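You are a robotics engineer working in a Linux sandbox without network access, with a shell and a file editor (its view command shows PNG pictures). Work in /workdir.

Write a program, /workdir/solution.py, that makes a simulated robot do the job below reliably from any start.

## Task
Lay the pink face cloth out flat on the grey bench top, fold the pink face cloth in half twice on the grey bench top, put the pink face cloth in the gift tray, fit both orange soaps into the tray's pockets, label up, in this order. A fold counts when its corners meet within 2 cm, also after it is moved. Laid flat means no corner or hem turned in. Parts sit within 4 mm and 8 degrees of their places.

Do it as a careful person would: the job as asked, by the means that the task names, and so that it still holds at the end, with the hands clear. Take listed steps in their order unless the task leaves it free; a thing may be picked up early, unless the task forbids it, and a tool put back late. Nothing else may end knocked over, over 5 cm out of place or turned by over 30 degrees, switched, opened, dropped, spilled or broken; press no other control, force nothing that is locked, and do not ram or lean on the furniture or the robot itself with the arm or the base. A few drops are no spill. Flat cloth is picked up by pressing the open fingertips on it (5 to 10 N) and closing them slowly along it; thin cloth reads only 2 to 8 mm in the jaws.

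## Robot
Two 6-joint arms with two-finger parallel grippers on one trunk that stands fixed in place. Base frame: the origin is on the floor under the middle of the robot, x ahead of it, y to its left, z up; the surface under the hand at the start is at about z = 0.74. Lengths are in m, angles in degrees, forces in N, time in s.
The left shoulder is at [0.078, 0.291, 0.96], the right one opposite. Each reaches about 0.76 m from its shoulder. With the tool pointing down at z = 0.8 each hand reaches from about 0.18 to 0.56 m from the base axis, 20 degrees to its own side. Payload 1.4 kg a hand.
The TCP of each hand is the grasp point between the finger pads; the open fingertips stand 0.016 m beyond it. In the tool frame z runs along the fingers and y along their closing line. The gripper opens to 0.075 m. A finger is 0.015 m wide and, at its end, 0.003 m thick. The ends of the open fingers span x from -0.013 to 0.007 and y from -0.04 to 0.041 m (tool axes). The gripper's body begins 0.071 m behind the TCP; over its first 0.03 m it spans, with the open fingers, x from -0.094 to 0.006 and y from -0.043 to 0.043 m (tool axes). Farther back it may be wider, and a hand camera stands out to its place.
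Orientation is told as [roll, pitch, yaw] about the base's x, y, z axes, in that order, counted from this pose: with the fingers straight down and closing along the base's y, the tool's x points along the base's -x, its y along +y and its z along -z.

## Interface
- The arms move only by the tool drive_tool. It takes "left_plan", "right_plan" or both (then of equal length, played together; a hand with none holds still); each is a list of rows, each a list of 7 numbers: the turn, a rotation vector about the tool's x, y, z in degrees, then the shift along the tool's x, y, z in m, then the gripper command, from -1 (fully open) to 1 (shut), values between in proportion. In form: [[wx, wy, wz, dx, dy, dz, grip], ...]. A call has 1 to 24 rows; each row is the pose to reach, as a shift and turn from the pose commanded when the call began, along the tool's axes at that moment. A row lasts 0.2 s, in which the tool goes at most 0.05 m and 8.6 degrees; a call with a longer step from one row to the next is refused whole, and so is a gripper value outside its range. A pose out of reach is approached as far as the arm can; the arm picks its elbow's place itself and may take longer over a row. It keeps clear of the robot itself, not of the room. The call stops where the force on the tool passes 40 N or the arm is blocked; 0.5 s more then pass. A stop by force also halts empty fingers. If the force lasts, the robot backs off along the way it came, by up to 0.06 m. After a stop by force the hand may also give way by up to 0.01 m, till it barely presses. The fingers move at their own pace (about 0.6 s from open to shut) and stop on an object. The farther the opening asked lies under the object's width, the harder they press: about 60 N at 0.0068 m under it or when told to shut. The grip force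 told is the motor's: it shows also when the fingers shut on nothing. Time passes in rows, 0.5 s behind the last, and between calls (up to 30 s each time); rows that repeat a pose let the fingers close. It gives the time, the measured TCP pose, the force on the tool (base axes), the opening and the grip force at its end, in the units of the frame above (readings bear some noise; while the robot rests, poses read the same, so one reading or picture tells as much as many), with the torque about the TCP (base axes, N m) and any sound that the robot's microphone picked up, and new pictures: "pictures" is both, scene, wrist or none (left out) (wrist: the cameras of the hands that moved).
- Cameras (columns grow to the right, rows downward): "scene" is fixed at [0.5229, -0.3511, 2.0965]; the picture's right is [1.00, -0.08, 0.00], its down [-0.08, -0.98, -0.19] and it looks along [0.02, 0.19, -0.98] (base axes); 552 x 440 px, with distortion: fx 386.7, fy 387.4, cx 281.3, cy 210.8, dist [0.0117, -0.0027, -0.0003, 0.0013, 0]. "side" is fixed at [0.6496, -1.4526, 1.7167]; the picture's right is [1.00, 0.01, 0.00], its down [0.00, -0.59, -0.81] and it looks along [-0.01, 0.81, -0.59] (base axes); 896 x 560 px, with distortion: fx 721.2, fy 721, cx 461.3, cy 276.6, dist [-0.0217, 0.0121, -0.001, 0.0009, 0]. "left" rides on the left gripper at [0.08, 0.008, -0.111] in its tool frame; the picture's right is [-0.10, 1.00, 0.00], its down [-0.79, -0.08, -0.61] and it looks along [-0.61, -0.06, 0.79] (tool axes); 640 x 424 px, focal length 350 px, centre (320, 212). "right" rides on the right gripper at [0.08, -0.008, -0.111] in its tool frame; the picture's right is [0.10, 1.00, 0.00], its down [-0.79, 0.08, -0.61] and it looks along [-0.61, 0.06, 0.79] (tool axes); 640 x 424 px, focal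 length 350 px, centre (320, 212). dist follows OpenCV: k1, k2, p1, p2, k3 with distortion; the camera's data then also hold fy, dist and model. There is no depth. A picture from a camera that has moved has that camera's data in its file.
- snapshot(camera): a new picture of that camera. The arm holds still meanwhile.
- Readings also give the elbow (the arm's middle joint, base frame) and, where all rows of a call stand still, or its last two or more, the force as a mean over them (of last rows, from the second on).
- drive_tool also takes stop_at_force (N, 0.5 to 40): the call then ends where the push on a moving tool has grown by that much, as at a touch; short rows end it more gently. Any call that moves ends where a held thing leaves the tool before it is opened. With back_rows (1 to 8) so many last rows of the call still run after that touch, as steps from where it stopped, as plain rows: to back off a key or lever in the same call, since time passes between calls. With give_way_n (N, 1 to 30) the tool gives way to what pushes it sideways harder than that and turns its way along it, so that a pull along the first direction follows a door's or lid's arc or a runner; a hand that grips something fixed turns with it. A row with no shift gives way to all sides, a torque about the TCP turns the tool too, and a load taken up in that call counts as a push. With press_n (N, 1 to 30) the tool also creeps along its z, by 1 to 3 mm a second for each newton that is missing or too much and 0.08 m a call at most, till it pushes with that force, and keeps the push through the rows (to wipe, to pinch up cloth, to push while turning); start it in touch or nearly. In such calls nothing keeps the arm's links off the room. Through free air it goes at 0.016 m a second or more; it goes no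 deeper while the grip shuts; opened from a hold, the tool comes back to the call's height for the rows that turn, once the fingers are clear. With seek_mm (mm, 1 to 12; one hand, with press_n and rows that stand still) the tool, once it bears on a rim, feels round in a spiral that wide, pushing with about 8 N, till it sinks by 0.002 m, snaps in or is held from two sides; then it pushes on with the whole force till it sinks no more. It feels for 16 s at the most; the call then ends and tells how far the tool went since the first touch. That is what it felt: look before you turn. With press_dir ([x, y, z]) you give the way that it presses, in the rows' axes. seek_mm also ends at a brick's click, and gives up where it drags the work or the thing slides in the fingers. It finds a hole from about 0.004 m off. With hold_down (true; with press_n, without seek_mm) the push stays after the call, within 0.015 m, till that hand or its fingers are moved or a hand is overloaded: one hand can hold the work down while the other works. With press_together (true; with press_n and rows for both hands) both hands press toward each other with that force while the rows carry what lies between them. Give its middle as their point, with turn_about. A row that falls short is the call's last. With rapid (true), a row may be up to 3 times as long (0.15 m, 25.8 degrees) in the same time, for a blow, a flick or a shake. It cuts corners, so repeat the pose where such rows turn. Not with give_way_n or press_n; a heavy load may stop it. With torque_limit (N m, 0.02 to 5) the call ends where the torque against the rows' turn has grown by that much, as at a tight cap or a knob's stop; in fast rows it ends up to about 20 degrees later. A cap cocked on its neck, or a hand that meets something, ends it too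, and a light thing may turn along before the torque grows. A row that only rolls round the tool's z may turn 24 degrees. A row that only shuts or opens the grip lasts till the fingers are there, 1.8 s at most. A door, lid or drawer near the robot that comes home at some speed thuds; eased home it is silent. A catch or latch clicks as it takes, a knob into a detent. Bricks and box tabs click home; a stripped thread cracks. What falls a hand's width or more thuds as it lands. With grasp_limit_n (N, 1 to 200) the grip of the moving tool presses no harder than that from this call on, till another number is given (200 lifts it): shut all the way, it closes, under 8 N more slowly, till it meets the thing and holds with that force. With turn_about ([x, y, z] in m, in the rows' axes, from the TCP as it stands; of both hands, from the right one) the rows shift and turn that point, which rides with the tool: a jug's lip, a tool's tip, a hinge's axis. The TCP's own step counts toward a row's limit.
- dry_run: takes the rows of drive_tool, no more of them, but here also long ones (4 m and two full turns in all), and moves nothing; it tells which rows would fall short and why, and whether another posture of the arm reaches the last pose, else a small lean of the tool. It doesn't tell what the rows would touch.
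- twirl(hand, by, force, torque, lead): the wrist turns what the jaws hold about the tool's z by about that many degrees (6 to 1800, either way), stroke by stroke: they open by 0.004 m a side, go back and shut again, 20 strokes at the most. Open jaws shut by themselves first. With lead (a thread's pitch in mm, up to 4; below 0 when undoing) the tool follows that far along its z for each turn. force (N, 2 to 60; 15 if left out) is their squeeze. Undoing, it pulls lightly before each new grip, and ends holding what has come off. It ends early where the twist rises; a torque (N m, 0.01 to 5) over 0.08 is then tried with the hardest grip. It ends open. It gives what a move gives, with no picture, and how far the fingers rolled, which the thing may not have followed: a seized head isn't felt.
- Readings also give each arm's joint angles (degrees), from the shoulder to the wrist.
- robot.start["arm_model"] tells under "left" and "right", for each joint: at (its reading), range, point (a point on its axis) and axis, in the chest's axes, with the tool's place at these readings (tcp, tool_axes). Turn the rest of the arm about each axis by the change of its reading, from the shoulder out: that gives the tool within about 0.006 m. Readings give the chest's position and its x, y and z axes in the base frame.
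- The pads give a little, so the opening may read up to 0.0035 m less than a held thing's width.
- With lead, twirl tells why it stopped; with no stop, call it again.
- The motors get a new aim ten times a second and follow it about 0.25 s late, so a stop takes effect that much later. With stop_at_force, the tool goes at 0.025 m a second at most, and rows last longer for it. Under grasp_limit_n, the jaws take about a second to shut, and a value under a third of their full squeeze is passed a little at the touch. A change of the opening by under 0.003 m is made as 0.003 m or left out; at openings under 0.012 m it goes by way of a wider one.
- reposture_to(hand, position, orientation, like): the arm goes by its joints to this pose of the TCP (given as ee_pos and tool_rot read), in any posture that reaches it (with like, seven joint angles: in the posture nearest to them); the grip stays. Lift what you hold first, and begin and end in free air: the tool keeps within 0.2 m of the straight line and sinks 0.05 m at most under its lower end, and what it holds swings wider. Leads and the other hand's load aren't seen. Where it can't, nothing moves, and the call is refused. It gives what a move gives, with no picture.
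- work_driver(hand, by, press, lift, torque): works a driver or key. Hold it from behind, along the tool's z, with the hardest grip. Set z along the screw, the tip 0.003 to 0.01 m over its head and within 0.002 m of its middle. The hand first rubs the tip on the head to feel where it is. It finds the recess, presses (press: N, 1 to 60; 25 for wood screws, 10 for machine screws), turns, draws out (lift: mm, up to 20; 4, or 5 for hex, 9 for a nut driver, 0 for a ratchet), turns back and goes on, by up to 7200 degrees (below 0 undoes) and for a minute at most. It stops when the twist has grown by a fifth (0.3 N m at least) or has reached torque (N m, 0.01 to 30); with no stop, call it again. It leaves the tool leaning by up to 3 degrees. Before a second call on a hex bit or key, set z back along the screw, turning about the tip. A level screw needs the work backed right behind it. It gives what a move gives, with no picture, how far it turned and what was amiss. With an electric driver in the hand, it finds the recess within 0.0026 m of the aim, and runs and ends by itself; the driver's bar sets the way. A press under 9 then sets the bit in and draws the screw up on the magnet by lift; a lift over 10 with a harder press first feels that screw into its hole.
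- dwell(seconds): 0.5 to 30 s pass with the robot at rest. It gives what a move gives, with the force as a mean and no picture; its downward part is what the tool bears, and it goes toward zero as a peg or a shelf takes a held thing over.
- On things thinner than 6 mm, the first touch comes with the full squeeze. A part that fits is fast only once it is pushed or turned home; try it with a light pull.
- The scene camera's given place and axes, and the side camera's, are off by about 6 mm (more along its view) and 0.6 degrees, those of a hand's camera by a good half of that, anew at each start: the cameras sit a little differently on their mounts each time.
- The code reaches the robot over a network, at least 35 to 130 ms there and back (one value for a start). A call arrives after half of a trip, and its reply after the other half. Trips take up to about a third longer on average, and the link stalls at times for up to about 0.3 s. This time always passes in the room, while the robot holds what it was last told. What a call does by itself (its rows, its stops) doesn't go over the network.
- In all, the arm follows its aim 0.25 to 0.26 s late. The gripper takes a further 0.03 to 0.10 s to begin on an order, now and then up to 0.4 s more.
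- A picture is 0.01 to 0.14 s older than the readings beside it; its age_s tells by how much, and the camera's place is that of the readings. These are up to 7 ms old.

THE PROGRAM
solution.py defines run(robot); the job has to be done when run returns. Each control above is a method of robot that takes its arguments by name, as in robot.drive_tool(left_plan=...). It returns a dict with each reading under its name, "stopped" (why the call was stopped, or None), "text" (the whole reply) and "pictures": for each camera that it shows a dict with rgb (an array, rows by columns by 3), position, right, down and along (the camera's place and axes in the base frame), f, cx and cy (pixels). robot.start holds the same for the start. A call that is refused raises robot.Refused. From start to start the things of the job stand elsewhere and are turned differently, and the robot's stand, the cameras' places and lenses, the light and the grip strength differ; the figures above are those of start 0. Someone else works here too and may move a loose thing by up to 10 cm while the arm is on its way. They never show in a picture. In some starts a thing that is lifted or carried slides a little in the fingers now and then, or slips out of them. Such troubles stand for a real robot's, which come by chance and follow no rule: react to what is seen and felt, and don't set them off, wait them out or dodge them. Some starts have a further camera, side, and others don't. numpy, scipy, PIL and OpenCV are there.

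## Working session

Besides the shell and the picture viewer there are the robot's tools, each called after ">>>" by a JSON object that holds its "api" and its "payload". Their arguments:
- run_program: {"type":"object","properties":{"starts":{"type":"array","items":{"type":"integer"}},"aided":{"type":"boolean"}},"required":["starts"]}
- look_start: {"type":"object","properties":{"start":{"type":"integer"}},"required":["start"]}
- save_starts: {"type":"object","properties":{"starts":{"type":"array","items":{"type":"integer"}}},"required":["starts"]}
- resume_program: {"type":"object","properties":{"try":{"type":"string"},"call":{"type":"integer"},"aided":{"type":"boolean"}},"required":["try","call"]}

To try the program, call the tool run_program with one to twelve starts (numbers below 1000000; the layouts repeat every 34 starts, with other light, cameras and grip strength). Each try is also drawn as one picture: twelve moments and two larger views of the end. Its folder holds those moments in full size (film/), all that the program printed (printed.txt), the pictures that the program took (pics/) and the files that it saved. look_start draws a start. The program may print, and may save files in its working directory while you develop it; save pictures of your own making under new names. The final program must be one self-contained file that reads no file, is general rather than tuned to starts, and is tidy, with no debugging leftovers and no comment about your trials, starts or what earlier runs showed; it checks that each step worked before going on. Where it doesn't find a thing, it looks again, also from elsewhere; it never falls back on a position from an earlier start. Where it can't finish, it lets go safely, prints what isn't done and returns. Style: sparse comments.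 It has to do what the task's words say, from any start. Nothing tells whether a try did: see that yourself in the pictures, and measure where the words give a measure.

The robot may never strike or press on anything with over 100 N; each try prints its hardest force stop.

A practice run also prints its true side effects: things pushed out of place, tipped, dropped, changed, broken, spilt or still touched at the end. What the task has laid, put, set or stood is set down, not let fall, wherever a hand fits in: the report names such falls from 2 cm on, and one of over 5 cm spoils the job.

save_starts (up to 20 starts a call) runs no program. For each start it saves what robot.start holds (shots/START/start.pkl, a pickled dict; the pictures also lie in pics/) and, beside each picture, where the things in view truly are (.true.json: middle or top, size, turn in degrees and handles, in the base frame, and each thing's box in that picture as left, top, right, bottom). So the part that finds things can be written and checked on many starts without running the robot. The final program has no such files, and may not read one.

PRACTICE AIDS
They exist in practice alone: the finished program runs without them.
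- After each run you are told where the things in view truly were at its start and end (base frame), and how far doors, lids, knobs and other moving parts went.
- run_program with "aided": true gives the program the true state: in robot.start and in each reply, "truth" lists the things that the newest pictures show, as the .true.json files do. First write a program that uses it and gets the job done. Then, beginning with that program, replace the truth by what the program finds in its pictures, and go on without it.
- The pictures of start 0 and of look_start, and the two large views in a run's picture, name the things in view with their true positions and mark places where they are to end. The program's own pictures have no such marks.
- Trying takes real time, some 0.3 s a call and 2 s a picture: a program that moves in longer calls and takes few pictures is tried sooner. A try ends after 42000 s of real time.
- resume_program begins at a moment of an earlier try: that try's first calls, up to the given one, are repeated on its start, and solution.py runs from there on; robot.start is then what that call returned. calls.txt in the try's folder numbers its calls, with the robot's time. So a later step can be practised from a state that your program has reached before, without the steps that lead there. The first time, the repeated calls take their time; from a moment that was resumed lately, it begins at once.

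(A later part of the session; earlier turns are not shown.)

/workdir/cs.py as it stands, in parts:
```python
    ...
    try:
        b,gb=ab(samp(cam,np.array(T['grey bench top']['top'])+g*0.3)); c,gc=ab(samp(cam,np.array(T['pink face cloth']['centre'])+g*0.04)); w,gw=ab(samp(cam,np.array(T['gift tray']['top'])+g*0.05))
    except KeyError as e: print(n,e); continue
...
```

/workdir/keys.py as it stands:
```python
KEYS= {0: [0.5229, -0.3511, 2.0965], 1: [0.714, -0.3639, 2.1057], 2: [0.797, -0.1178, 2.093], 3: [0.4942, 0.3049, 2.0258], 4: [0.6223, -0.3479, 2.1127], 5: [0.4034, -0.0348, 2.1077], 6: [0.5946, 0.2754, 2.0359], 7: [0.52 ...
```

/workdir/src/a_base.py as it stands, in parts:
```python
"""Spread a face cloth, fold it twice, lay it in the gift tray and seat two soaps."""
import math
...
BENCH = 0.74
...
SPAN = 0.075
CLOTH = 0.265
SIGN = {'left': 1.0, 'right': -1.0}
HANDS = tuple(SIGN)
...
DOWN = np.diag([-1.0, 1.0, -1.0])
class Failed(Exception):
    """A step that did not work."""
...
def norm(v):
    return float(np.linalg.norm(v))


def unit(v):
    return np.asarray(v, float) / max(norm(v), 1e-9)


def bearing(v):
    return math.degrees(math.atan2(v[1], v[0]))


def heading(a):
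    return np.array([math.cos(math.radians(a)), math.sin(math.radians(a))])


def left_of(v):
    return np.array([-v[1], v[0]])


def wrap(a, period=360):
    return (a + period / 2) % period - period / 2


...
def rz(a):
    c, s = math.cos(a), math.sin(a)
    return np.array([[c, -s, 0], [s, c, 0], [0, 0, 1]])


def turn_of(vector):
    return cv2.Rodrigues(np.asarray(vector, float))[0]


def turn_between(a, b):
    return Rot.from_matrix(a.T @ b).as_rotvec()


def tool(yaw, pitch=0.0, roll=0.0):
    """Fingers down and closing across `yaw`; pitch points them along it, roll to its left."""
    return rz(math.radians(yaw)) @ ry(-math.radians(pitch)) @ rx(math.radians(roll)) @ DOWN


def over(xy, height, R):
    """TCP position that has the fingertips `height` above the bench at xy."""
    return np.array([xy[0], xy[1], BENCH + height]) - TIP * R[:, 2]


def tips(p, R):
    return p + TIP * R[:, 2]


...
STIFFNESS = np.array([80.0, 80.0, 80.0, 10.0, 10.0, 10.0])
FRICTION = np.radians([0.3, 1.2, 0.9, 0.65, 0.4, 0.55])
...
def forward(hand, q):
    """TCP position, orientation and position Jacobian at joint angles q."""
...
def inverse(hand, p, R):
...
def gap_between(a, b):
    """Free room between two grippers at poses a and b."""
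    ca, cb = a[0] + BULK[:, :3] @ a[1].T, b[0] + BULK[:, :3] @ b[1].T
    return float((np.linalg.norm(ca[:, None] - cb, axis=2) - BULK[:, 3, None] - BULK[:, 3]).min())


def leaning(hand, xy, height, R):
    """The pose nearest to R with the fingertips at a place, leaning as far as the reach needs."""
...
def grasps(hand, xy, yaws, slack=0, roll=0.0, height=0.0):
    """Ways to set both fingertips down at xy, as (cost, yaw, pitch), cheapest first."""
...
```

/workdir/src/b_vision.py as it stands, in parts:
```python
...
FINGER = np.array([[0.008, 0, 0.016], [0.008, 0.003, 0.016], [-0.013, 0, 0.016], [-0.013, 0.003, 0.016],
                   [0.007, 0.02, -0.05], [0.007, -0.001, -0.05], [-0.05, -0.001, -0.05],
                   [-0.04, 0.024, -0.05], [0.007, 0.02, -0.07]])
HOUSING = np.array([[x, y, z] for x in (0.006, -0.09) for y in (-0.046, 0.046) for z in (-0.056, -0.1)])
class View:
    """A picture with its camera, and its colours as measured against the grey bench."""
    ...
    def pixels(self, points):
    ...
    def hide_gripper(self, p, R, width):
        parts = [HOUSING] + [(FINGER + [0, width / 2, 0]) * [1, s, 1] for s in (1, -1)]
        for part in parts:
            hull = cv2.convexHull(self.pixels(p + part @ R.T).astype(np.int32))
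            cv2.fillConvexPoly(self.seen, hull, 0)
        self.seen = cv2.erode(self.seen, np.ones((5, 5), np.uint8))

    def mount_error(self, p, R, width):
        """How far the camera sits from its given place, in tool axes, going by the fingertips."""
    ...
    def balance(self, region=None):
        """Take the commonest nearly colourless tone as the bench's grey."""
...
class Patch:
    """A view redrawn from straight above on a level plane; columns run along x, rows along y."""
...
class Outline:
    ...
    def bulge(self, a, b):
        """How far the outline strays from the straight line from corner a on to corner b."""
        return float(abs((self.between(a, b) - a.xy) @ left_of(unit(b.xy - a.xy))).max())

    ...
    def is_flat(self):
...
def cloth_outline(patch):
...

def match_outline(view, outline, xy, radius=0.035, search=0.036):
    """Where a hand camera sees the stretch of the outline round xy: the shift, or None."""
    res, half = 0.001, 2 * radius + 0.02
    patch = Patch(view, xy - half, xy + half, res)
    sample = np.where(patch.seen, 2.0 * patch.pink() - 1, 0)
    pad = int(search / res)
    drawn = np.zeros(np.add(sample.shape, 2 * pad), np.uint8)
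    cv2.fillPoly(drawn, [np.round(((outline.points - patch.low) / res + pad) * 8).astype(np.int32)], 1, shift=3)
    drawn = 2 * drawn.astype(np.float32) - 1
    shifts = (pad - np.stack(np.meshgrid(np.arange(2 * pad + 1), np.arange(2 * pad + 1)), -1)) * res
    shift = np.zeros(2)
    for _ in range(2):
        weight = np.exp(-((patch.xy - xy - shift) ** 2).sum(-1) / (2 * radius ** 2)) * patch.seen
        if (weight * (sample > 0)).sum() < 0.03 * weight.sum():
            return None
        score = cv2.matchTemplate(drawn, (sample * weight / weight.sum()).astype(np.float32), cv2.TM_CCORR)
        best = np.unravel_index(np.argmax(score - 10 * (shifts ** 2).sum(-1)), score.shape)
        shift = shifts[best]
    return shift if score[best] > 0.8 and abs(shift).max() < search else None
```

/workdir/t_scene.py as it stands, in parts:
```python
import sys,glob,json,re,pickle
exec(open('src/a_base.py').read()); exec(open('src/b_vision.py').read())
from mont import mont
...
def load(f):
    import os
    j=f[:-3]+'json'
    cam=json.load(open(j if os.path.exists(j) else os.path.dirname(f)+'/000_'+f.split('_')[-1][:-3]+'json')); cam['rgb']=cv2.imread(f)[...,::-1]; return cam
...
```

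View /workdir/v/m0.png

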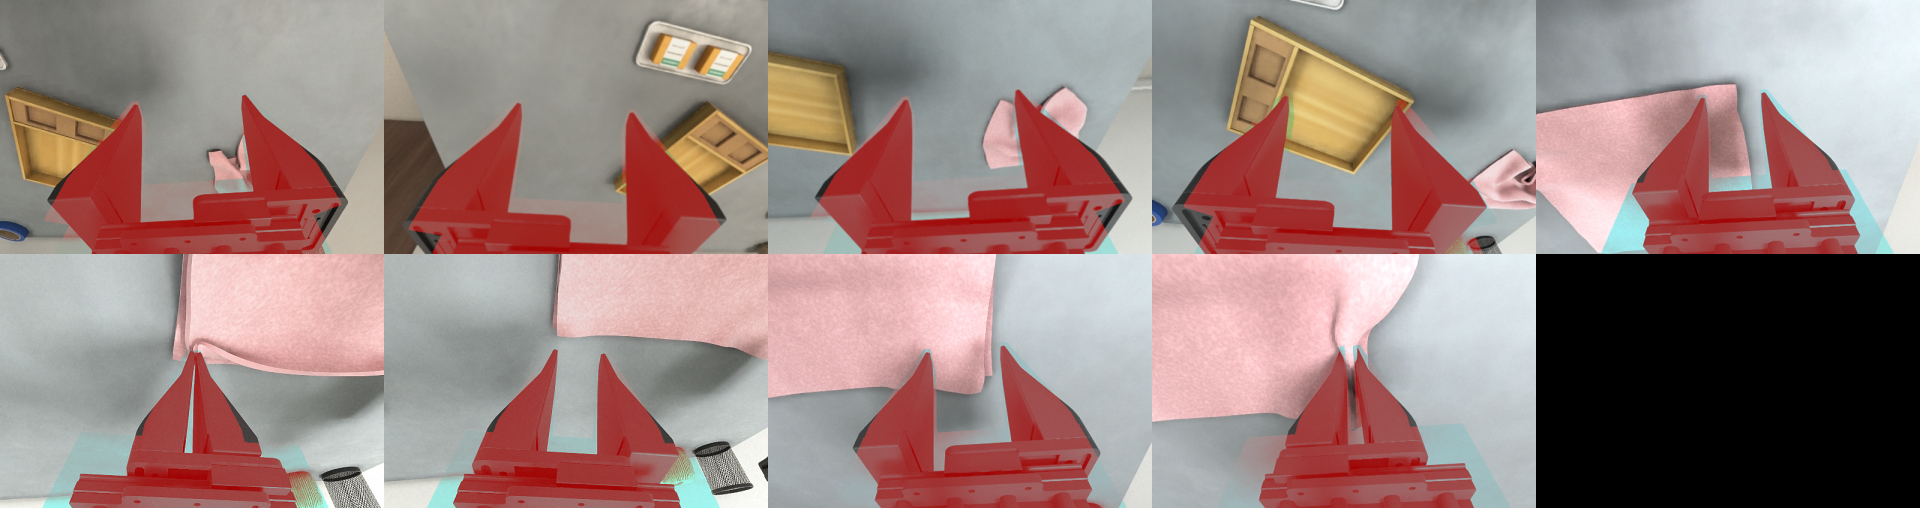

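```bash
cd /workdir/src; sed -i 's/\[0.007, 0.02, -0.05\]/[0.007, 0.025, -0.05]/; s/\[-0.04, 0.024, -0.05\], \[0.007, 0.02, -0.07\]/[-0.04, 0.028, -0.05], [0.007, 0.025, -0.075]/' b_vision.py
cat > c_rig.py <<'E'
# ---------------------------------------------------------------- motion

class Arm:
    """What one arm was told, what it is meant to do, and how it lags."""

    def __init__(self, pose, width):
        self.sent = self.goal = pose
        self.width = width
        self.adrift = False
        self.side = np.zeros(6)
        self.lead = np.array([-FRICTION, FRICTION])
        self.mounts = []
        self.grey = None


class Rig:
    """Moves the hands through absolute poses, leading each joint by its friction."""

    def __init__(self, robot):
        self.robot = robot
        self.reply = robot.start
        self.arms = {h: Arm(self.pose(h), 0.0 if self.squeeze(h) > 3 else self.width(h)) for h in HANDS}
        for hand in HANDS:
            if hand in self.reply.get('pictures', {}):
                self.hand_view(hand)

    def pose(self, hand):
        R = Rot.from_euler('xyz', self.reply[hand + '_tool_rot'], degrees=True).as_matrix() @ DOWN
        return np.array(self.reply[hand + '_ee_pos'], float), R

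    def width(self, hand):
        return self.reply[hand + '_width']

    def squeeze(self, hand):
        return self.reply[hand + '_finger_force']

    def aims(self, hand, poses, push):
        arm = self.arms[hand]
        before, aims = inverse(hand, *arm.goal), []
        for p, R, width in poses:
            q = inverse(hand, p, R)
            if q is not None and before is not None:
                arm.side = np.clip(arm.side + (q - before) / math.radians(0.25), -1, 1)
                lead = arm.lead.mean(0) + arm.side * (arm.lead[1] - arm.lead[0]) / 2
                if push:
                    lead = lead - push * forward(hand, q)[2][2] / STIFFNESS
                p, R, _ = forward(hand, q + lead)
            aims.append((p, R, width))
            before = q
        return aims

    @staticmethod
    def subdivide(starts, paths, step, degrees):
        rows, now = {h: [] for h in paths}, dict(starts)
        for stops in zip(*paths.values()):
            legs, count = {}, 1
            for hand, stop in zip(paths, stops):
                p0, R0, w0 = now[hand]
                now[hand] = p, R, w = [old if new is None else new for old, new in zip(now[hand], stop)]
                legs[hand] = p0, R0, w0, p - p0, turn_between(R0, R), w - w0
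                count = max(count, math.ceil(norm(p - p0) / step - 1e-6),
                            math.ceil(math.degrees(norm(legs[hand][4])) / degrees - 1e-6))
            for hand, (p0, R0, w0, dp, dr, dw) in legs.items():
                rows[hand] += [(p0 + f * dp, R0 @ turn_of(f * dr), w0 + f * dw)
                               for f in np.arange(1, count + 1) / count]
        return rows

    def move(self, paths, step=0.03, push=0.0, hold=0, **options):
        """Play paths of (position, orientation, opening), None keeping a value; True if not cut short."""
        arms = {h: self.arms[h] for h in paths}
        poses = self.subdivide({h: (*a.goal, a.width) for h, a in arms.items()}, paths, step, 7.5)
        aims = {h: self.aims(h, poses[h], push) for h in arms}
        rows = self.subdivide({h: (*a.sent, a.width) for h, a in arms.items()}, aims, 0.049, 8.4)
        rows = {h: r + r[-1:] * hold for h, r in rows.items()}
        count = len(next(iter(rows.values())))
        pictures = options.pop('pictures', None)
        for first in range(0, count, 24):
            plans = {}
            for hand, arm in arms.items():
                p0, R0 = arm.sent
                chunk = rows[hand][first:first + 24]
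                plans[hand + '_plan'] = [np.r_[np.degrees(turn_between(R0, R)), R0.T @ (p - p0),
                                               np.clip(round(1 - 2 * w / SPAN, 4), -1, 1)].tolist()
                                         for p, R, w in chunk]
                arm.sent, arm.width = chunk[-1][:2], chunk[-1][2]
            if pictures and first + 24 >= count:
                plans['pictures'] = pictures
            self.reply = self.robot.drive_tool(**plans, **options)
            short = 'out of reach' in self.reply['text']
            dev_reply(self.reply)  #DEV
            if short or self.reply['stopped']:
                for hand, arm in arms.items():
                    arm.sent = arm.goal = self.pose(hand)
                    arm.side = np.zeros(6)
                    arm.adrift |= 'now the measured one' not in self.reply['text']
                return False
        for hand, arm in arms.items():
            arm.goal = poses[hand][-1][:2]
        return True

    def stay(self, hands, rows=1, **options):
        return self.move({h: [(None, None, None)] * rows for h in hands}, **options)

    def grip(self, hands, width, **options):
        return self.move({h: [(None, None, width)] for h in hands}, **options)

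    def travel(self, goals, width=None, then=None, **options):
        """Go to poses through free air along the joints' own arcs, and on through `then`."""
        paths = {}
        for hand, goal in goals.items():
            q0, q1 = inverse(hand, *self.arms[hand].goal), inverse(hand, *goal)
            paths[hand] = [(*goal, width)] if q0 is None else (q0, q1)
        count = 1
        for hand, ends in paths.items():
            if len(ends) == 2:
                (p0, R0), (p1, R1) = self.arms[hand].goal, goals[hand]
                count = max(count, math.ceil(norm(p1 - p0) / 0.037),
                            math.ceil(math.degrees(norm(turn_between(R0, R1))) / 7))
        for hand, ends in paths.items():
            if len(ends) == 2:
                floor = min(self.arms[hand].goal[0][2], goals[hand][0][2])
                steps = [forward(hand, ends[0] + (ends[1] - ends[0]) * k / count)[:2] for k in range(1, count + 1)]
                paths[hand] = [(np.r_[p[:2], max(p[2], floor)], R, width) for p, R in steps]
            else:
                paths[hand] = ends * count
            paths[hand] += then[hand] if then else []
        return self.move(paths, step=0.044, **options)

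    def settle(self, hands, within=0.002, tries=3, **options):
        """Work off what the joints' friction has left of the error."""
        for _ in range(tries):
            astray = []
            for hand in hands:
                arm, now = self.arms[hand], self.pose(hand)
                if norm(now[0] - arm.goal[0]) < within and norm(turn_between(now[1], arm.goal[1])) < 0.02:
                    continue
                wanted, reached = inverse(hand, *arm.goal), inverse(hand, *now)
                if wanted is None or reached is None:
                    continue
                astray.append(hand)
                for j, error in enumerate(wanted - reached):
                    if abs(error) > math.radians(0.07):
                        if abs(arm.side[j]) > 0.9:
                            arm.lead[int(arm.side[j] > 0), j] += 0.9 * error
                        arm.side[j] = math.copysign(1, error)
                arm.lead = np.clip(arm.lead, np.array([-FRICTION, FRICTION]) - 0.025,
                                   np.array([-FRICTION, FRICTION]) + 0.025)
            if not astray:
                break
            self.stay(hands, 2, **options)

    def rise(self, hands, height, width=None):
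        """Straight up until the fingertips are that high."""
        paths = {}
        for hand in hands:
            p, R = self.arms[hand].goal
            end = tips(p, R)
            if end[2] < BENCH + height - 0.002:
                paths[hand] = [(*leaning(hand, end[:2], height, R), width)]
        return self.move(paths) if paths else True

    def park(self, hands=HANDS):
        """Out of the way at the sides, with open fingers."""
        goals = {}
        for hand in hands:
            R = tool(55 * SIGN[hand])
            goal = over((0.21, 0.53 * SIGN[hand]), 0.17, R), R
            if norm(self.arms[hand].goal[0] - goal[0]) > 0.01:
                goals[hand] = goal
        self.rise(goals, 0.1)
        if goals and not self.travel(goals, SPAN):
            for hand in goals:
                self.arms[hand].adrift = True
        for hand, (p, R) in goals.items():
            arm = self.arms[hand]
            if arm.adrift:
                rpy = Rot.from_matrix(R @ DOWN).as_euler('xyz', degrees=True)
                try:
                    self.reply = self.robot.reposture_to(hand=hand, position=p.tolist(), orientation=rpy.tolist())
                except self.robot.Refused:
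                    continue
                dev_show(self, hand, 'reposture')  #DEV
                arm.sent = arm.goal = self.pose(hand) if self.reply['stopped'] else (p, R)
                arm.side, arm.adrift = np.zeros(6), False

    def hand_view(self, hand):
        """The hand camera's picture in the last reply, placed by the fingertips that it shows."""
        if hand not in self.reply.get('pictures', {}):
            self.stay([hand], pictures='wrist')
        arm, view = self.arms[hand], View(self.reply['pictures'][hand])
        p, R = self.pose(hand)
        if self.width(hand) > 0.035 and self.squeeze(hand) < 2:
            error = view.mount_error(p, R, self.width(hand))
            if error is not None:
                arm.mounts.append(error)
        if arm.mounts:
            view.at = view.at + R @ np.median(arm.mounts, 0)
        view.hide_gripper(p, R, self.width(hand))
        view.balance()
        return view

    def fixed_view(self, camera='scene'):
        reply = self.robot.snapshot(camera=camera)
        dev_reply(reply)  #DEV
        view = View(reply['pictures'][camera])
        ahead = [[0.3, -0.3, BENCH], [0.75, -0.3, BENCH], [0.75, 0.35, BENCH], [0.3, 0.35, BENCH]]
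        region = cv2.fillConvexPoly(np.zeros_like(view.seen), view.pixels(ahead).astype(np.int32), 1)
        view.balance(region > 0)
        return view


E
cat > e_cloth.py <<'E'
# ---------------------------------------------------------------- the cloth

class Spot:
    """Where a hand is to pinch, and the point of the outline that it finds the place by."""

    def __init__(self, at, mark, R):
        self.at, self.mark, self.R = at, mark, R


def pair_of_grasps(places, yaws, slack):
    """Orientations for both hands that keep them apart, or None."""
    options = [grasps(h, places[h], yaws[h], slack)[:60] for h in HANDS]
    pairs = sorted((a[0] + b[0], a[1:], b[1:]) for a in options[0] for b in options[1])
    for _, *angles in pairs:
        turns = {h: tool(*a) for h, a in zip(HANDS, angles)}
        if gap_between(*[(over(places[h], 0, turns[h]), turns[h]) for h in HANDS]) > 0.035:
            return turns
    return None


class Job:
    def __init__(self, robot):
        self.rig = Rig(robot)
        self.shift = {h: np.zeros(2) for h in HANDS}
        self.near = np.array([0.285, 0.15])
        self.ahead = np.array([1.0, 0.0])

    def find_cloth(self):
        self.rig.park()
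        view = self.rig.fixed_view()
        outline = cloth_outline(Patch(view, (0.05, -0.7), (1.0, 0.95), 0.0015))
        if outline is None:
            raise Failed('the cloth is not to be seen')
        dev_outline(outline)  #DEV
        return outline

    def sight(self, hand, outline, mark, radius=0.035):
        """Update where this hand finds what the outline shows; returns the change, or None."""
        change = match_outline(self.rig.hand_view(hand), outline.points + self.shift[hand],
                               mark + self.shift[hand], radius)
        log('  sight', hand, None if change is None else (change * 1000).round(), (self.shift[hand] * 1000).round())  #DEV
        if change is not None:
            self.shift[hand] = self.shift[hand] + change
        return change

    def pinch(self, outline, spots, width, hover=0.018, push=6.0):
        """Pinch the cloth at the spots; False if it is not there or not caught."""
        rig, hands = self.rig, list(spots)

        def above(height):
            return {h: [(over(s.at + self.shift[h], height, s.R), s.R, None)] for h, s in spots.items()}

        high = {h: leaning(h, s.at + self.shift[h], 0.085, s.R) for h, s in spots.items()}
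        if not rig.travel(high, width, then=above(0.04), hold=1, pictures='wrist'):
            return False
        for look in range(3):
            changes = [self.sight(h, outline, s.mark) for h, s in spots.items()]
            if any(c is None for c in changes):
                return False
            if look and max(map(norm, changes)) < 0.008:
                break
            if not rig.move(above(hover), step=0.012, hold=1):
                return False
            rig.settle(hands, 0.003, 2)
            rig.stay(hands, pictures='wrist')
        if not rig.move(above(0.001), step=0.008):
            return False
        dev_show(rig, hands, 'touch')  #DEV
        down = above(0.001)
        closing = {h: down[h] + [(None, None, width * f) for f in (0.8, 0.6, 0.35, 0)] for h in hands}
        if not rig.move(closing, push=push, hold=1):
            rig.move({h: [(*down[h][0][:2], 0.0)] for h in hands}, push=push, hold=2)
        dev_show(rig, hands, 'pinch')  #DEV
        slack = [h for h in hands if rig.squeeze(h) < 20 and rig.width(h) > 0.001]
        if slack:
            rig.move({h: [(*down[h][0][:2], rig.width(h) + 0.003), (None, None, 0.0)] for h in slack},
                     push=push, hold=2)
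            dev_show(rig, hands, 'regrip')  #DEV
        return all(rig.width(h) > 0.001 for h in hands)

    def carry(self, ways, turns, step=0.02, **options):
        """Take the fingertips through (xy, height) stops; False if the cloth is lost on the way."""
        paths = {h: [(*leaning(h, xy + self.shift[h], z, turns[h]), None) for xy, z in way]
                 for h, way in ways.items()}
        done = self.rig.move(paths, step=step, **options)
        dev_show(self.rig, list(ways), 'carry')  #DEV
        return done and all(self.rig.width(h) > 0.0008 for h in ways)

    def let_go(self, hands, width=0.04):
        """Bring whatever is held down to the bench, open and lift off."""
        rig = self.rig
        paths = {}
        for hand in hands:
            p, R = rig.arms[hand].goal
            if tips(p, R)[2] > BENCH + 0.045 and rig.width(hand) < 0.03:
                paths[hand] = [(*leaning(hand, tips(p, R)[:2], 0.035, R), None)]
        if paths:
            rig.move(paths)
        rig.grip(hands, width, hold=1)
        rig.rise(hands, 0.1)

    # Spreading

    def hem_to_lift(self, outline):
        """Two neighbouring corners that the hands can take together, the likeliest hem first."""
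        corners, found = outline.corners, []
        for i, a in enumerate(corners):
            for b in (corners[(i + k) % len(corners)] for k in (1, 2)):
                length = norm(b.xy - a.xy)
                across = (a.xy - b.xy) @ left_of(self.ahead)
                if not 0.2 < length < CLOTH + 0.02 or max(a.angle, b.angle) > 115 or abs(across) < 0.45 * length:
                    continue
                doubt = (abs(length - CLOTH) + outline.bulge(a, b) + 0.03 * (across < 0)
                         + 0.001 * (max(a.angle - 97, 0) + max(b.angle - 97, 0)))
                if doubt < 0.085:
                    found.append((doubt, dict(zip(HANDS, (a, b) if across > 0 else (b, a)))))
        for _, ends in sorted(found, key=lambda f: f[0]):
            places = {h: c.xy + 0.018 * c.inward for h, c in ends.items()}
            yaws = {h: (bearing(c.inward), bearing(c.inward) + 180) for h, c in ends.items()}
            turns = pair_of_grasps(places, yaws, 40)
            if turns:
                return {h: Spot(places[h], ends[h].xy, turns[h]) for h in HANDS}
        return None

    def hang_and_lay(self, outline, spots):
        """Lift a hem till the cloth hangs free, then draw it down flat toward the robot."""
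        if self.pinch(outline, spots, 0.04):
            hem = spots['left'].at - spots['right'].at
            half = min(norm(hem) + 0.02, CLOTH - 0.033) / 2
            square = rz(math.radians(bearing(left_of(self.ahead)) - bearing(hem)))
            turns = {h: square @ tool(bearing(-s.R[:, 0]), 12) for h, s in spots.items()}

            def ways(stops):
                return {h: [(self.near + (0.016 + x) * self.ahead + SIGN[h] * half * left_of(self.ahead), z)
                            for x, z in stops] for h in HANDS}

            up = ways([(0.15, 0.17), (0.3, 0.272)])
            if (self.carry({h: [(s.at, 0.04)] + up[h] for h, s in spots.items()}, turns, 0.025, hold=2)):
                self.carry(ways([(0.28, 0.245), (0.2, 0.215), (0.11, 0.115), (0.035, 0.028), (0, 0.007)]),
                           turns, 0.03)
        self.let_go(HANDS)

    def pull_corner(self, outline, attempt):
        """Draw a corner out toward the robot, to open the heap and bring a hem within reach."""
        side = left_of(self.ahead)
        moves = []
        for corner in outline.corners:
            for sign in (1, -1):
                to = self.near + 0.015 * self.ahead + sign * 0.12 * side
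                way = to - corner.xy
                gain = norm(to - outline.centre) - norm(corner.xy - outline.centre)
                if gain < 0.03 or norm(way) < 0.06:
                    continue
                # A corner that has a sharp neighbour on its left belongs on the right.
                partnered = any(c is not corner and c.angle < 104 and (c.xy - corner.xy) @ side > 0.04
                                and (c.xy - outline.centre) @ self.ahead < 0 for c in outline.corners)
                cost = (2 * max(corner.angle - 98, 0) + 20 * (unit(way) @ corner.inward)
                        + (-25 if partnered else 10) * (sign < 0))
                moves.append((cost, corner, to))
        for _, corner, to in sorted(moves, key=lambda m: m[0]):
            at = corner.xy + 0.018 * corner.inward
            for hand in HANDS:
                options = grasps(hand, at, (bearing(corner.inward), bearing(corner.inward) + 180), 60)
                if options:
                    R = tool(*options[0][1:])
                    way = to - at
                    lift = 0.03 if (to - self.near) @ side < 0 else VAR['lift']
                    log('PULL', corner.xy, round(corner.angle), to, lift)  #DEV
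                    if self.pinch(outline, {hand: Spot(at, corner.xy, R)}, 0.04, hover=0.03):
                        stops = [(at + 0.05 * way, lift), (at + 0.9 * way, 0.025), (to, 0.007)]
                        self.carry({hand: stops}, {hand: tool(options[0][1])}, 0.03)
                    self.let_go([hand])
                    return
        raise Failed('no corner of the cloth is within reach')

    def spread(self):
        for attempt in range(10):
            outline = self.find_cloth()
            if outline.is_flat():
                return outline
            spots = self.hem_to_lift(outline)
            if spots:
                log('LAY')  #DEV
                self.hang_and_lay(outline, spots)
            else:
                self.pull_corner(outline, attempt)
        raise Failed('the cloth does not lie flat')

    # Folding

    def frame_of(self, outline):
        """The outline's corners, near left, near right, far right, far left, and its axes."""
        quad = outline.quad()
        quad = np.roll(quad, -int(np.argmin((quad + np.roll(quad, -1, 0)) @ self.ahead)), 0)
        return quad, unit(quad[2] + quad[3] - quad[0] - quad[1]), unit(quad[0] + quad[3] - quad[1] - quad[2])

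    def fold_over(self, outline, spots, ends, width, top, low):
        """Pinch at the spots and lay what is pinched down at the ends, looked at on the way."""
        held = self.pinch(outline, spots, width)
        turns = {h: s.R for h, s in spots.items()}

        def ways(stops):
            return {h: [(s.at + f * (ends[h].at - s.at), z) for f, z in stops] for h, s in spots.items()}

        if held and self.carry(ways([(0.04, 0.25 * top), (0.36, 0.92 * top), (0.5, top), (0.62, 0.92 * top),
                                     (0.84, low + 0.35 * top)]), turns, hold=1, pictures='wrist'):
            for hand, end in ends.items():
                self.sight(hand, outline, end.mark, 0.022)
            if self.carry(ways([(0.97, low + 0.008), (1, low)]), turns, 0.012, hold=1):
                self.rig.settle(list(spots), 0.003, 1)
                self.rig.stay(list(spots), pictures='wrist')  #DEV
                dev_show(self.rig, list(spots), 'placed')  #DEV
        self.let_go(list(spots), VAR['rel'])

    def first_fold(self, outline):
        quad, u, v = self.frame_of(outline)
        bite, width = VAR['d1'], 0.04
        near, far = dict(zip(HANDS, quad[:2])), dict(zip(HANDS, quad[:1:-1]))
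        places = {h: near[h] + (bite - width / 2) * u - SIGN[h] * 0.016 * v for h in HANDS}
        turns = pair_of_grasps(places, {h: [bearing(-SIGN[h] * v)] for h in HANDS}, 10)
        if turns is None:
            raise Failed('the near corners are out of reach')
        spots = {h: Spot(places[h], near[h], turns[h]) for h in HANDS}
        ends = {h: Spot(far[h] - bite * u - SIGN[h] * 0.016 * v, far[h], None) for h in HANDS}
        self.fold_over(outline, spots, ends, width, VAR['top1'], 0.011)

    def second_fold(self, outline):
        quad, u, v = self.frame_of(outline)
        bite, width, inset = VAR['d2'], 0.05, VAR['s2']
        left, right = unit(quad[0] - quad[3]), unit(quad[1] - quad[2])
        at = quad[3] + inset * left - (bite - width / 2) * v
        options = grasps('left', at, [bearing(u)], 0, VAR['roll2'])
        if not options:
            raise Failed('the end of the folded cloth is out of reach')
        spot = Spot(at, quad[3] + 0.5 * inset * left, tool(*options[0][1:], VAR['roll2']))
        end = Spot(quad[2] + inset * right + bite * v, quad[2] + 0.3 * inset * right, None)
        self.fold_over(outline, {'left': spot}, {'left': end}, width, VAR['top2'], 0.019)

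    def stow(self, outline, centre, yaw):
        """Hang the packet from its open side and lay it in the tray, the same side up."""
        quad, u, v = self.frame_of(outline)
        bite, width, inset = VAR['d3'], 0.06, VAR['s3']
        if VAR['side'] == 'B':
            mark, inward, roll = quad[2] + inset * unit(quad[1] - quad[2]), v, -VAR['roll3']
        else:
            mark, inward, roll = quad[3] + inset * unit(quad[0] - quad[3]), -v, VAR['roll3']
        at = mark + (bite - width / 2) * inward
        options = grasps('right', at, [bearing(u)], 10, roll)
        if not options:
            raise Failed('the folded cloth is out of reach')
        R = tool(*options[0][1:], roll)
        turn = wrap(yaw - bearing(u), 90)
        swing = rz(math.radians(turn))
        trail = swing[:2, :2] @ inward
        end = centre + swing[:2, :2] @ (mark + bite * inward - quad.mean(0))
        if self.pinch(outline, {'right': Spot(at, mark, R)}, width, hover=0.03, push=7.0):
            up = [(at + 0.005 * inward, 0.03), (at + 0.04 * inward, 0.1), (at + 0.06 * inward, 0.18)]
            self.carry({'right': up}, {'right': R}, 0.02, pictures='wrist')
            dev_side(self.rig)  #DEV
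            self.carry({'right': [(end + 0.1 * trail, 0.18)]}, {'right': swing @ R}, 0.025, hold=2)
            self.carry({'right': [(end + x * trail, z) for x, z in
                                  ((0.095, 0.125), (0.06, 0.1), (0.025, 0.06), (0.005, 0.028), (0, 0.018))]},
                       {'right': swing @ R}, 0.015, pictures='wrist')
        self.let_go(['right'], 0.04)


E
cat > z_dev.py <<'E'
import time, traceback
np.set_printoptions(precision=3, suppress=True, linewidth=220)
LOG = open('log.txt', 'w'); T0 = time.time(); TRUTH = {}; NOW = [0]; VAR = {}
def log(*a): print(*a, file=LOG, flush=True)
def dev_reply(r):
    NOW[0] = r.get('time_s', NOW[0])
    soaps = []
    for t in r.get('truth') or []:
        TRUTH[t['name']] = t
        if 'guest soap' in t['name']: soaps.append(t)
    if soaps: TRUTH['soaps'] = soaps
    extra = [l for l in r['text'].split('\n') if l.startswith(('stopped', 'left hand', 'right hand', 'sound', 'heard'))]
    if extra: log('  |', str(extra)[:230])
def dev_show(rig, hands, tag):
    for h in ([hands] if isinstance(hands, str) else hands):
        p, R = rig.pose(h); L = rig.reply
        log(f"  {tag:7s} t={L['time_s']:.0f} {h[0]} p={p} e={((p - rig.arms[h].goal[0]) * 1000).round(1)} rot={np.round(L[h + '_tool_rot'])} F={np.round(L.get(h + '_mean force', L[h + '_wrist_force']))} w={L[h + '_width']} ff={L[h + '_finger_force']}")
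def dev_side(rig):
    try: dev_reply(rig.robot.snapshot(camera='side'))
    except Exception: pass
def dev_outline(o):
    c = TRUTH.get('pink face cloth'); s = ''
    if c:
        oc = np.array(c['own_corners']); s = f"open={c['lies_open']} top={c['top_z']} oc={oc.round(3).tolist()}"
    log(f"LOOK t={NOW[0]:.0f}/{time.time() - T0:.0f} area={o.area / CLOTH ** 2:.2f} angles={[round(k.angle) for k in o.corners]} {s}")
def dev_gaps(tag, u, v):
    c = TRUTH.get('pink face cloth')
    if not c: return
    oc = np.array(c['own_corners']); B = np.array([u, v])
    log('GAPS', tag, ' '.join(f"{i}-{j}:{((B @ (oc[i, :2] - oc[j, :2])) * 1000).round().astype(int).tolist()}" for i, j in ((1, 0), (2, 3), (0, 3), (1, 2))), 'z', ((oc[:, 2] - BENCH) * 1000).round().astype(int).tolist(), 'max', round(1000 * max(norm(a[:2] - b[:2]) for a in oc for b in oc)))
def which(robot):
    k = np.array(robot.start['pictures']['scene']['position'])
    return min(KEYS, key=lambda i: np.linalg.norm(KEYS[i] - k))
E
cat > x9.py <<'E'
STARTS=[2,3,12,19,22,26,5,9,10,8,4,33]
def main(robot):
    dev_reply(robot.start); n=which(robot); i=STARTS.index(n) if n in STARTS else 0
    VAR.update(lift=[0.03,0.12,0.22][i%3], rel=[0.03,0.05][i%2], d1=[0.014,0.02,0.026][i//4], top1=[0.085,0.11][i//2%2],
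               d2=[0.02,0.03][i%2], s2=[0.035,0.05,0.065][i%3], roll2=[0,5][i//6], top2=[0.08,0.1][i//2%2],
               d3=[0.025,0.035][i//2%2], s3=[0.035,0.06][i%2], roll3=8, side='B')
    log('VAR',VAR)
    job=Job(robot)
    t=TRUTH['wooden gift tray']; d=heading(t['yaw']); top=max((np.array(t['centre'][:2])+a*0.134*d+b*0.103*left_of(d))[1] for a in (1,-1) for b in (1,-1))
    job.near[1]=max(0.15,top+0.15)
    o=job.spread(); q,u,v=job.frame_of(o)
    job.first_fold(o); o=job.find_cloth(); dev_gaps('fold1',u,v)
    if o.area>0.68*CLOTH**2: return
    job.second_fold(o); o=job.find_cloth(); dev_gaps('fold2',u,v)
    if o.area>0.42*CLOTH**2: return
    t=TRUTH['gift tray']; c=np.array(t['top'][:2])
    job.stow(o,c-job.shift['right'],t['yaw']); job.rig.stay(['right'],pictures='wrist'); job.find_cloth()
    r=rz(math.radians(wrap(t['yaw']-bearing(u),90)))[:2,:2]; dev_gaps('stow',r@u,r@v); log('off centre',np.array(TRUTH['pink face cloth']['centre'][:2])-c)
def run(robot):
    try: main(robot)
    except Exception: log('  | EXC',traceback.format_exc()[-500:])
E
cd ..; python3 - <<'E'
s=open('src/b_vision.py').read()
s=s.replace("def match_outline(view, outline, xy,","def match_outline(view, points, xy,").replace("((outline.points - patch.low)","((points - patch.low)")
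open('src/b_vision.py','w').write(s)
E
cat > mk.sh <<'E'
#!/bin/sh
cd /workdir; cat src/a_base.py src/b_vision.py src/c_rig.py $(ls src/d_*.py 2>/dev/null) src/e_cloth.py $(ls src/f_*.py 2>/dev/null) src/z_dev.py keys.py "$@" > solution.py
E
./mk.sh src/x9.py
cat > fake.py <<'E'
# dry check: kinematic robot with a painted flat cloth
import pickle,json,sys,numpy as np,cv2
G={}; exec(open('solution.py').read(),G); globals().update({k:v for k,v in G.items() if not k.startswith('__')})
class Fake:
    class Refused(Exception): pass
    def __init__(s,n):
        s.start=pickle.load(open(f'shots/{n}/start.pkl','rb')); s.start['truth']=json.load(open(f'shots/{n}/pics/000_scene.true.json'))['things']; s.st=dict(s.start); s.looks=0
        s.polys=[None,[(.54,.28),(.30,.27),(.29,.02),(.46,.04),(.53,.15)],[(.55,.283),(.285,.283),(.285,.018),(.55,.018)],[(.53,.283),(.395,.283),(.395,.018),(.53,.018)],[(.53,.15),(.395,.15),(.395,.018),(.53,.018)]]
        v=View(s.start['pictures']['scene']); v.balance(); o=cloth_outline(Patch(v,(0.05,-0.7),(1.0,0.95),0.0015)); s.polys[0]=o.points
    def paint(s,cam):
        cam=dict(cam); im=np.full(cam['rgb'].shape,150,np.uint8); P=np.array(s.polys[min(max(s.looks-1,0),4)]); P=np.vstack([np.linspace(a,b,30) for a,b in zip(P,np.roll(P,-1,0))])
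        cv2.fillPoly(im,[np.clip(View(cam).pixels(np.c_[P,np.full(len(P),0.743)]),-5000,5000).astype(np.int32)],(220,160,162)); cam['rgb']=im; return cam
    def drive_tool(s,**k):
        s.st=dict(s.st); s.st['text']=''; s.st['pictures']={}
        for h in('left','right'):
            if h+'_plan' in k:
                rows=np.array(k[h+'_plan']); assert len(rows)<=24
                assert np.linalg.norm(np.diff(np.vstack([np.zeros(3),rows[:,3:6]]),axis=0),axis=1).max()<=0.05
                R=Rot.from_euler('xyz',s.st[h+'_tool_rot'],degrees=True).as_matrix()@DOWN; r=rows[-1]
                p=np.array(s.st[h+'_ee_pos'])+R@r[3:6]; R=R@Rot.from_rotvec(r[:3],degrees=True).as_matrix()
                s.st[h+'_ee_pos']=list(p); s.st[h+'_tool_rot']=list(Rot.from_matrix(R@DOWN).as_euler('xyz',degrees=True))
                s.st[h+'_width']=max(0.003,(1-r[6])/2*SPAN); s.st[h+'_finger_force']=50*(r[6]==1)
                if k.get('pictures'):
                    g=SIGN[h]; A=np.array([[-0.10*g,1,0],[-.79,-.08*g,-.61],[-.61,-.06*g,.79]])@R.T
                    s.st['pictures'][h]=s.paint(dict(s.start['pictures'][h],position=p+R@[0.08,0.008*g,-0.111],right=A[0],down=A[1],along=A[2]))
        s.st['time_s']+=0.2*len(rows)+0.6
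        return s.st
    def snapshot(s,camera):
        s.looks+=camera=='scene'; return dict(truth=s.start['truth'],text='',pictures={camera:s.paint(s.start['pictures'][camera])})
for n in map(int,sys.argv[1:]):
    f=Fake(n); G['run'](f); print(n,f.st['time_s'])
E
time python3 fake.py 4; cut -c1-170 log.txt
```

```text
4 130.4
VAR {'lift': 0.12, 'rel': 0.03, 'd1': 0.026, 'top1': 0.11, 'd2': 0.02, 's2': 0.05, 'roll2': 5, 'top2': 0.1, 'd3': 0.035, 's3': 0.035, 'roll3': 8, 'side': 'B'}
LOOK t=3/0 area=0.51 angles=[114, 133, 108, 102] open=0.48 top=0.793 oc=[[0.624, 0.242, 0.742], [0.502, 0.247, 0.746], [0.527, 0.112, 0.743], [0.686, 0.118, 0.743]]
PULL [0.532 0.109] 102 [0.3  0.03] 0.03
  sight left [5. 0.] [0. 0.]
  sight left [1. 0.] [5. 0.]
  touch   t=14 l p=[0.552 0.114 0.755] e=[ 1.2 -3.1 -1.4] rot=[ -0. -12.  32.] F=[-0.  0. -1.] w=0.040001249999999995 ff=0
  pinch   t=16 l p=[0.539 0.119 0.732] e=[-12.1   2.4 -25. ] rot=[  2. -10.  31.] F=[-0.  0. -1.] w=0.003 ff=50
  carry   t=19 l p=[0.307 0.027 0.763] e=[ 0.5 -3.1 -0.1] rot=[-1. -0. 32.] F=[-0.  0. -1.] w=0.003 ff=50
LOOK t=25/0 area=0.79 angles=[128, 84, 88, 80] open=0.48 top=0.793 oc=[[0.624, 0.242, 0.742], [0.502, 0.247, 0.746], [0.527, 0.112, 0.743], [0.686, 0.118, 0.743]]
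LAY
  sight left [ 0. -4.] [6. 0.]
  sight right [ 3. -2.] [0. 0.]
  sight left [-1.  0.] [ 6. -4.]
  sight right [0. 0.] [ 3. -2.]
  touch   t=37 l p=[0.313 0.255 0.756] e=[ 1.  -2.  -1.1] rot=[  0.  -0. -44.] F=[-0.  0. -1.] w=0.040001249999999995 ff=0
  touch   t=37 r p=[0.302 0.03  0.756] e=[ 2.5 -2.9 -1.2] rot=[-0. -4. 43.] F=[ 0. -1. -1.] w=0.040001249999999995 ff=0
  pinch   t=38 l p=[0.311 0.253 0.75 ] e=[-1.5 -3.6 -7.4] rot=[ -1.  -1. -44.] F=[-0.  0. -1.] w=0.003 ff=50
  pinch   t=38 r p=[0.298 0.023 0.741] e=[ -1.6  -9.4 -15.5] rot=[-1. -2. 43.] F=[ 0. -1. -1.] w=0.003 ff=50
  carry   t=43 l p=[0.595 0.265 1.024] e=[-2.1  0.4 -1.7] rot=[ 16. -30. -48.] F=[-0.  0. -1.] w=0.003 ff=50
  carry   t=43 r p=[0.596 0.022 1.022] e=[ 2.3 -2.7 -0.4] rot=[-14. -50.  53.] F=[ 0. -1. -1.] w=0.003 ff=50
  carry   t=47 l p=[0.306 0.262 0.763] e=[ 2.  -1.8  0.3] rot=[  0. -13. -41.] F=[-0.  0. -1.] w=0.003 ff=50
  carry   t=47 r p=[0.302 0.029 0.763] e=[ 0.8 -0.5  0.5] rot=[ -0. -12.  45.] F=[ 0. -1. -1.] w=0.003 ff=50
LOOK t=54/1 area=1.03 angles=[92, 93, 90, 91] open=0.48 top=0.793 oc=[[0.624, 0.242, 0.742], [0.502, 0.247, 0.746], [0.527, 0.112, 0.743], [0.686, 0.118, 0.743]]
  sight left [ 0. -1.] [ 5. -4.]
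  sight right [ 2. -2.] [ 3. -2.]
  sight left [0. 0.] [ 5. -5.]
  sight right [0. 0.] [ 5. -4.]
  touch   t=63 l p=[0.292 0.265 0.756] e=[ 1.2 -1.5 -0.7] rot=[  0.  -0. -90.] F=[-0.  0. -1.] w=0.040001249999999995 ff=0
  touch   t=63 r p=[0.293 0.027 0.756] e=[ 1.2 -1.5 -1.1] rot=[ 0. -8. 90.] F=[ 0. -1. -1.] w=0.040001249999999995 ff=0
  pinch   t=65 l p=[0.286 0.263 0.751] e=[-5.2 -3.7 -6.2] rot=[ -1.  -1. -90.] F=[-0.  0. -1.] w=0.003 ff=50
  pinch   t=65 r p=[0.286 0.019 0.742] e=[ -5.7  -9.7 -14.8] rot=[ 2. -6. 90.] F=[ 0. -1. -1.] w=0.003 ff=50
  carry   t=69 l p=[0.493 0.266 0.805] e=[ 3.  -0.1 -0.5] rot=[  1.  -0. -90.] F=[-0.  0. -1.] w=0.003 ff=50
  carry   t=69 r p=[0.491 0.026 0.804] e=[ 2.3 -1.9 -0.6] rot=[ -5. -12.  91.] F=[ 0. -1. -1.] w=0.003 ff=50
  sight left [-4.  2.] [ 5. -5.]
  sight right [-3.  0.] [ 5. -4.]
  carry   t=70 l p=[0.522 0.269 0.767] e=[-2.1  0.8 -0.4] rot=[ -1.   0. -90.] F=[-0.  0. -1.] w=0.003 ff=50
  carry   t=70 r p=[0.524 0.025 0.767] e=[ 2.3 -2.2  0.8] rot=[-10. -15.  92.] F=[ 0. -1. -1.] w=0.003 ff=50
  placed  t=72 l p=[0.522 0.269 0.767] e=[-2.1  0.8 -0.4] rot=[ -1.   0. -90.] F=[-0.  0. -1.] w=0.003 ff=50
  placed  t=72 r p=[0.522 0.028 0.766] e=[-0.   0.5 -0.6] rot=[-10. -15.  92.] F=[ 0. -1. -1.] w=0.003 ff=50
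LOOK t=80/1 area=0.53 angles=[93, 92, 94, 92] open=0.48 top=0.793 oc=[[0.624, 0.242, 0.742], [0.502, 0.247, 0.746], [0.527, 0.112, 0.743], [0.686, 0.118, 0.743]]
GAPS fold1 1-0:[-122, 5] 2-3:[-159, -6] 0-3:[-62, 124] 1-2:[-25, 135] z [2, 6, 3, 3] max 225
  sight left [ 0. -1.] [ 1. -3.]
  sight left [1. 0.] [ 1. -4.]
  touch   t=87 l p=[0.481 0.286 0.757] e=[ 0.4  0.1 -0.1] rot=[ 5. -0. -0.] F=[-0.  0. -1.] w=0.049998749999999995 ff=0
  pinch   t=89 l p=[0.476 0.285 0.741] e=[ -4.4  -0.9 -15.8] rot=[ 5.  1. -0.] F=[-0.  0. -1.] w=0.003 ff=50
  carry   t=93 l p=[0.481 0.073 0.81 ] e=[ 0.4 -0.7  0.2] rot=[ 4. -2. -0.] F=[-0.  0. -1.] w=0.003 ff=50
  sight left [-2.  3.] [ 2. -4.]
  carry   t=95 l p=[0.475 0.037 0.776] e=[-2.2  0.9  0.6] rot=[ 3. -3. -0.] F=[-0.  0. -1.] w=0.003 ff=50
  placed  t=96 l p=[0.475 0.037 0.776] e=[-2.2  0.9  0.6] rot=[ 3. -3. -0.] F=[-0.  0. -1.] w=0.003 ff=50
LOOK t=103/1 area=0.27 angles=[93, 91, 88, 92] open=0.48 top=0.793 oc=[[0.624, 0.242, 0.742], [0.502, 0.247, 0.746], [0.527, 0.112, 0.743], [0.686, 0.118, 0.743]]
GAPS fold2 1-0:[-122, 5] 2-3:[-159, -6] 0-3:[-62, 124] 1-2:[-25, 135] z [2, 6, 3, 3] max 225
  sight right [-4.  4.] [ 2. -4.]
  sight right [-1.  0.] [-2.  0.]
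  touch   t=113 r p=[0.485 0.024 0.755] e=[ 0.4 -0.8 -0.9] rot=[ -8. -24.  -0.] F=[ 0. -1. -1.] w=0.06 ff=0
  pinch   t=115 r p=[0.467 0.014 0.725] e=[-17.7 -11.2 -30.5] rot=[-11. -20.   1.] F=[ 0. -1. -1.] w=0.003 ff=50
  carry   t=118 r p=[0.482 0.082 0.934] e=[ 0.6 -0.6  0.8] rot=[  5. -36.  -7.] F=[ 0. -1. -1.] w=0.003 ff=50
  carry   t=121 r p=[ 0.447 -0.131  0.935] e=[ 0.3 -0.   0.1] rot=[ -8. -24.  11.] F=[ 0. -1. -1.] w=0.003 ff=50
  carry   t=124 r p=[ 0.466 -0.229  0.772] e=[-0.2 -0.2 -0.8] rot=[ -8. -24.  11.] F=[ 0. -1. -1.] w=0.003 ff=50
LOOK t=130/1 area=0.27 angles=[93, 91, 88, 92] open=0.48 top=0.793 oc=[[0.624, 0.242, 0.742], [0.502, 0.247, 0.746], [0.527, 0.112, 0.743], [0.686, 0.118, 0.743]]
GAPS stow 1-0:[-119, 28] 2-3:[-157, 25] 0-3:[-37, 134] 1-2:[1, 137] z [2, 6, 3, 3] max 225
off centre [0.187 0.416]
real	0m1.758s
user	0m1.817s
sys	0m0.149s
```

```bash
cd /workdir; sed -i "s/roll2=\[0,5\]/roll2=[0,-5]/" src/x9.py; sed -i "s/v, -VAR\['roll3'\]/v, +VAR['roll3']/; s/-v, VAR\['roll3'\]/-v, -VAR['roll3']/" src/e_cloth.py; ./mk.sh src/x9.py; python3 fake.py 2 9 22; grep -c EXC log.txt
```

```text
2 126.8
9 126.0
22 124.2
0
```

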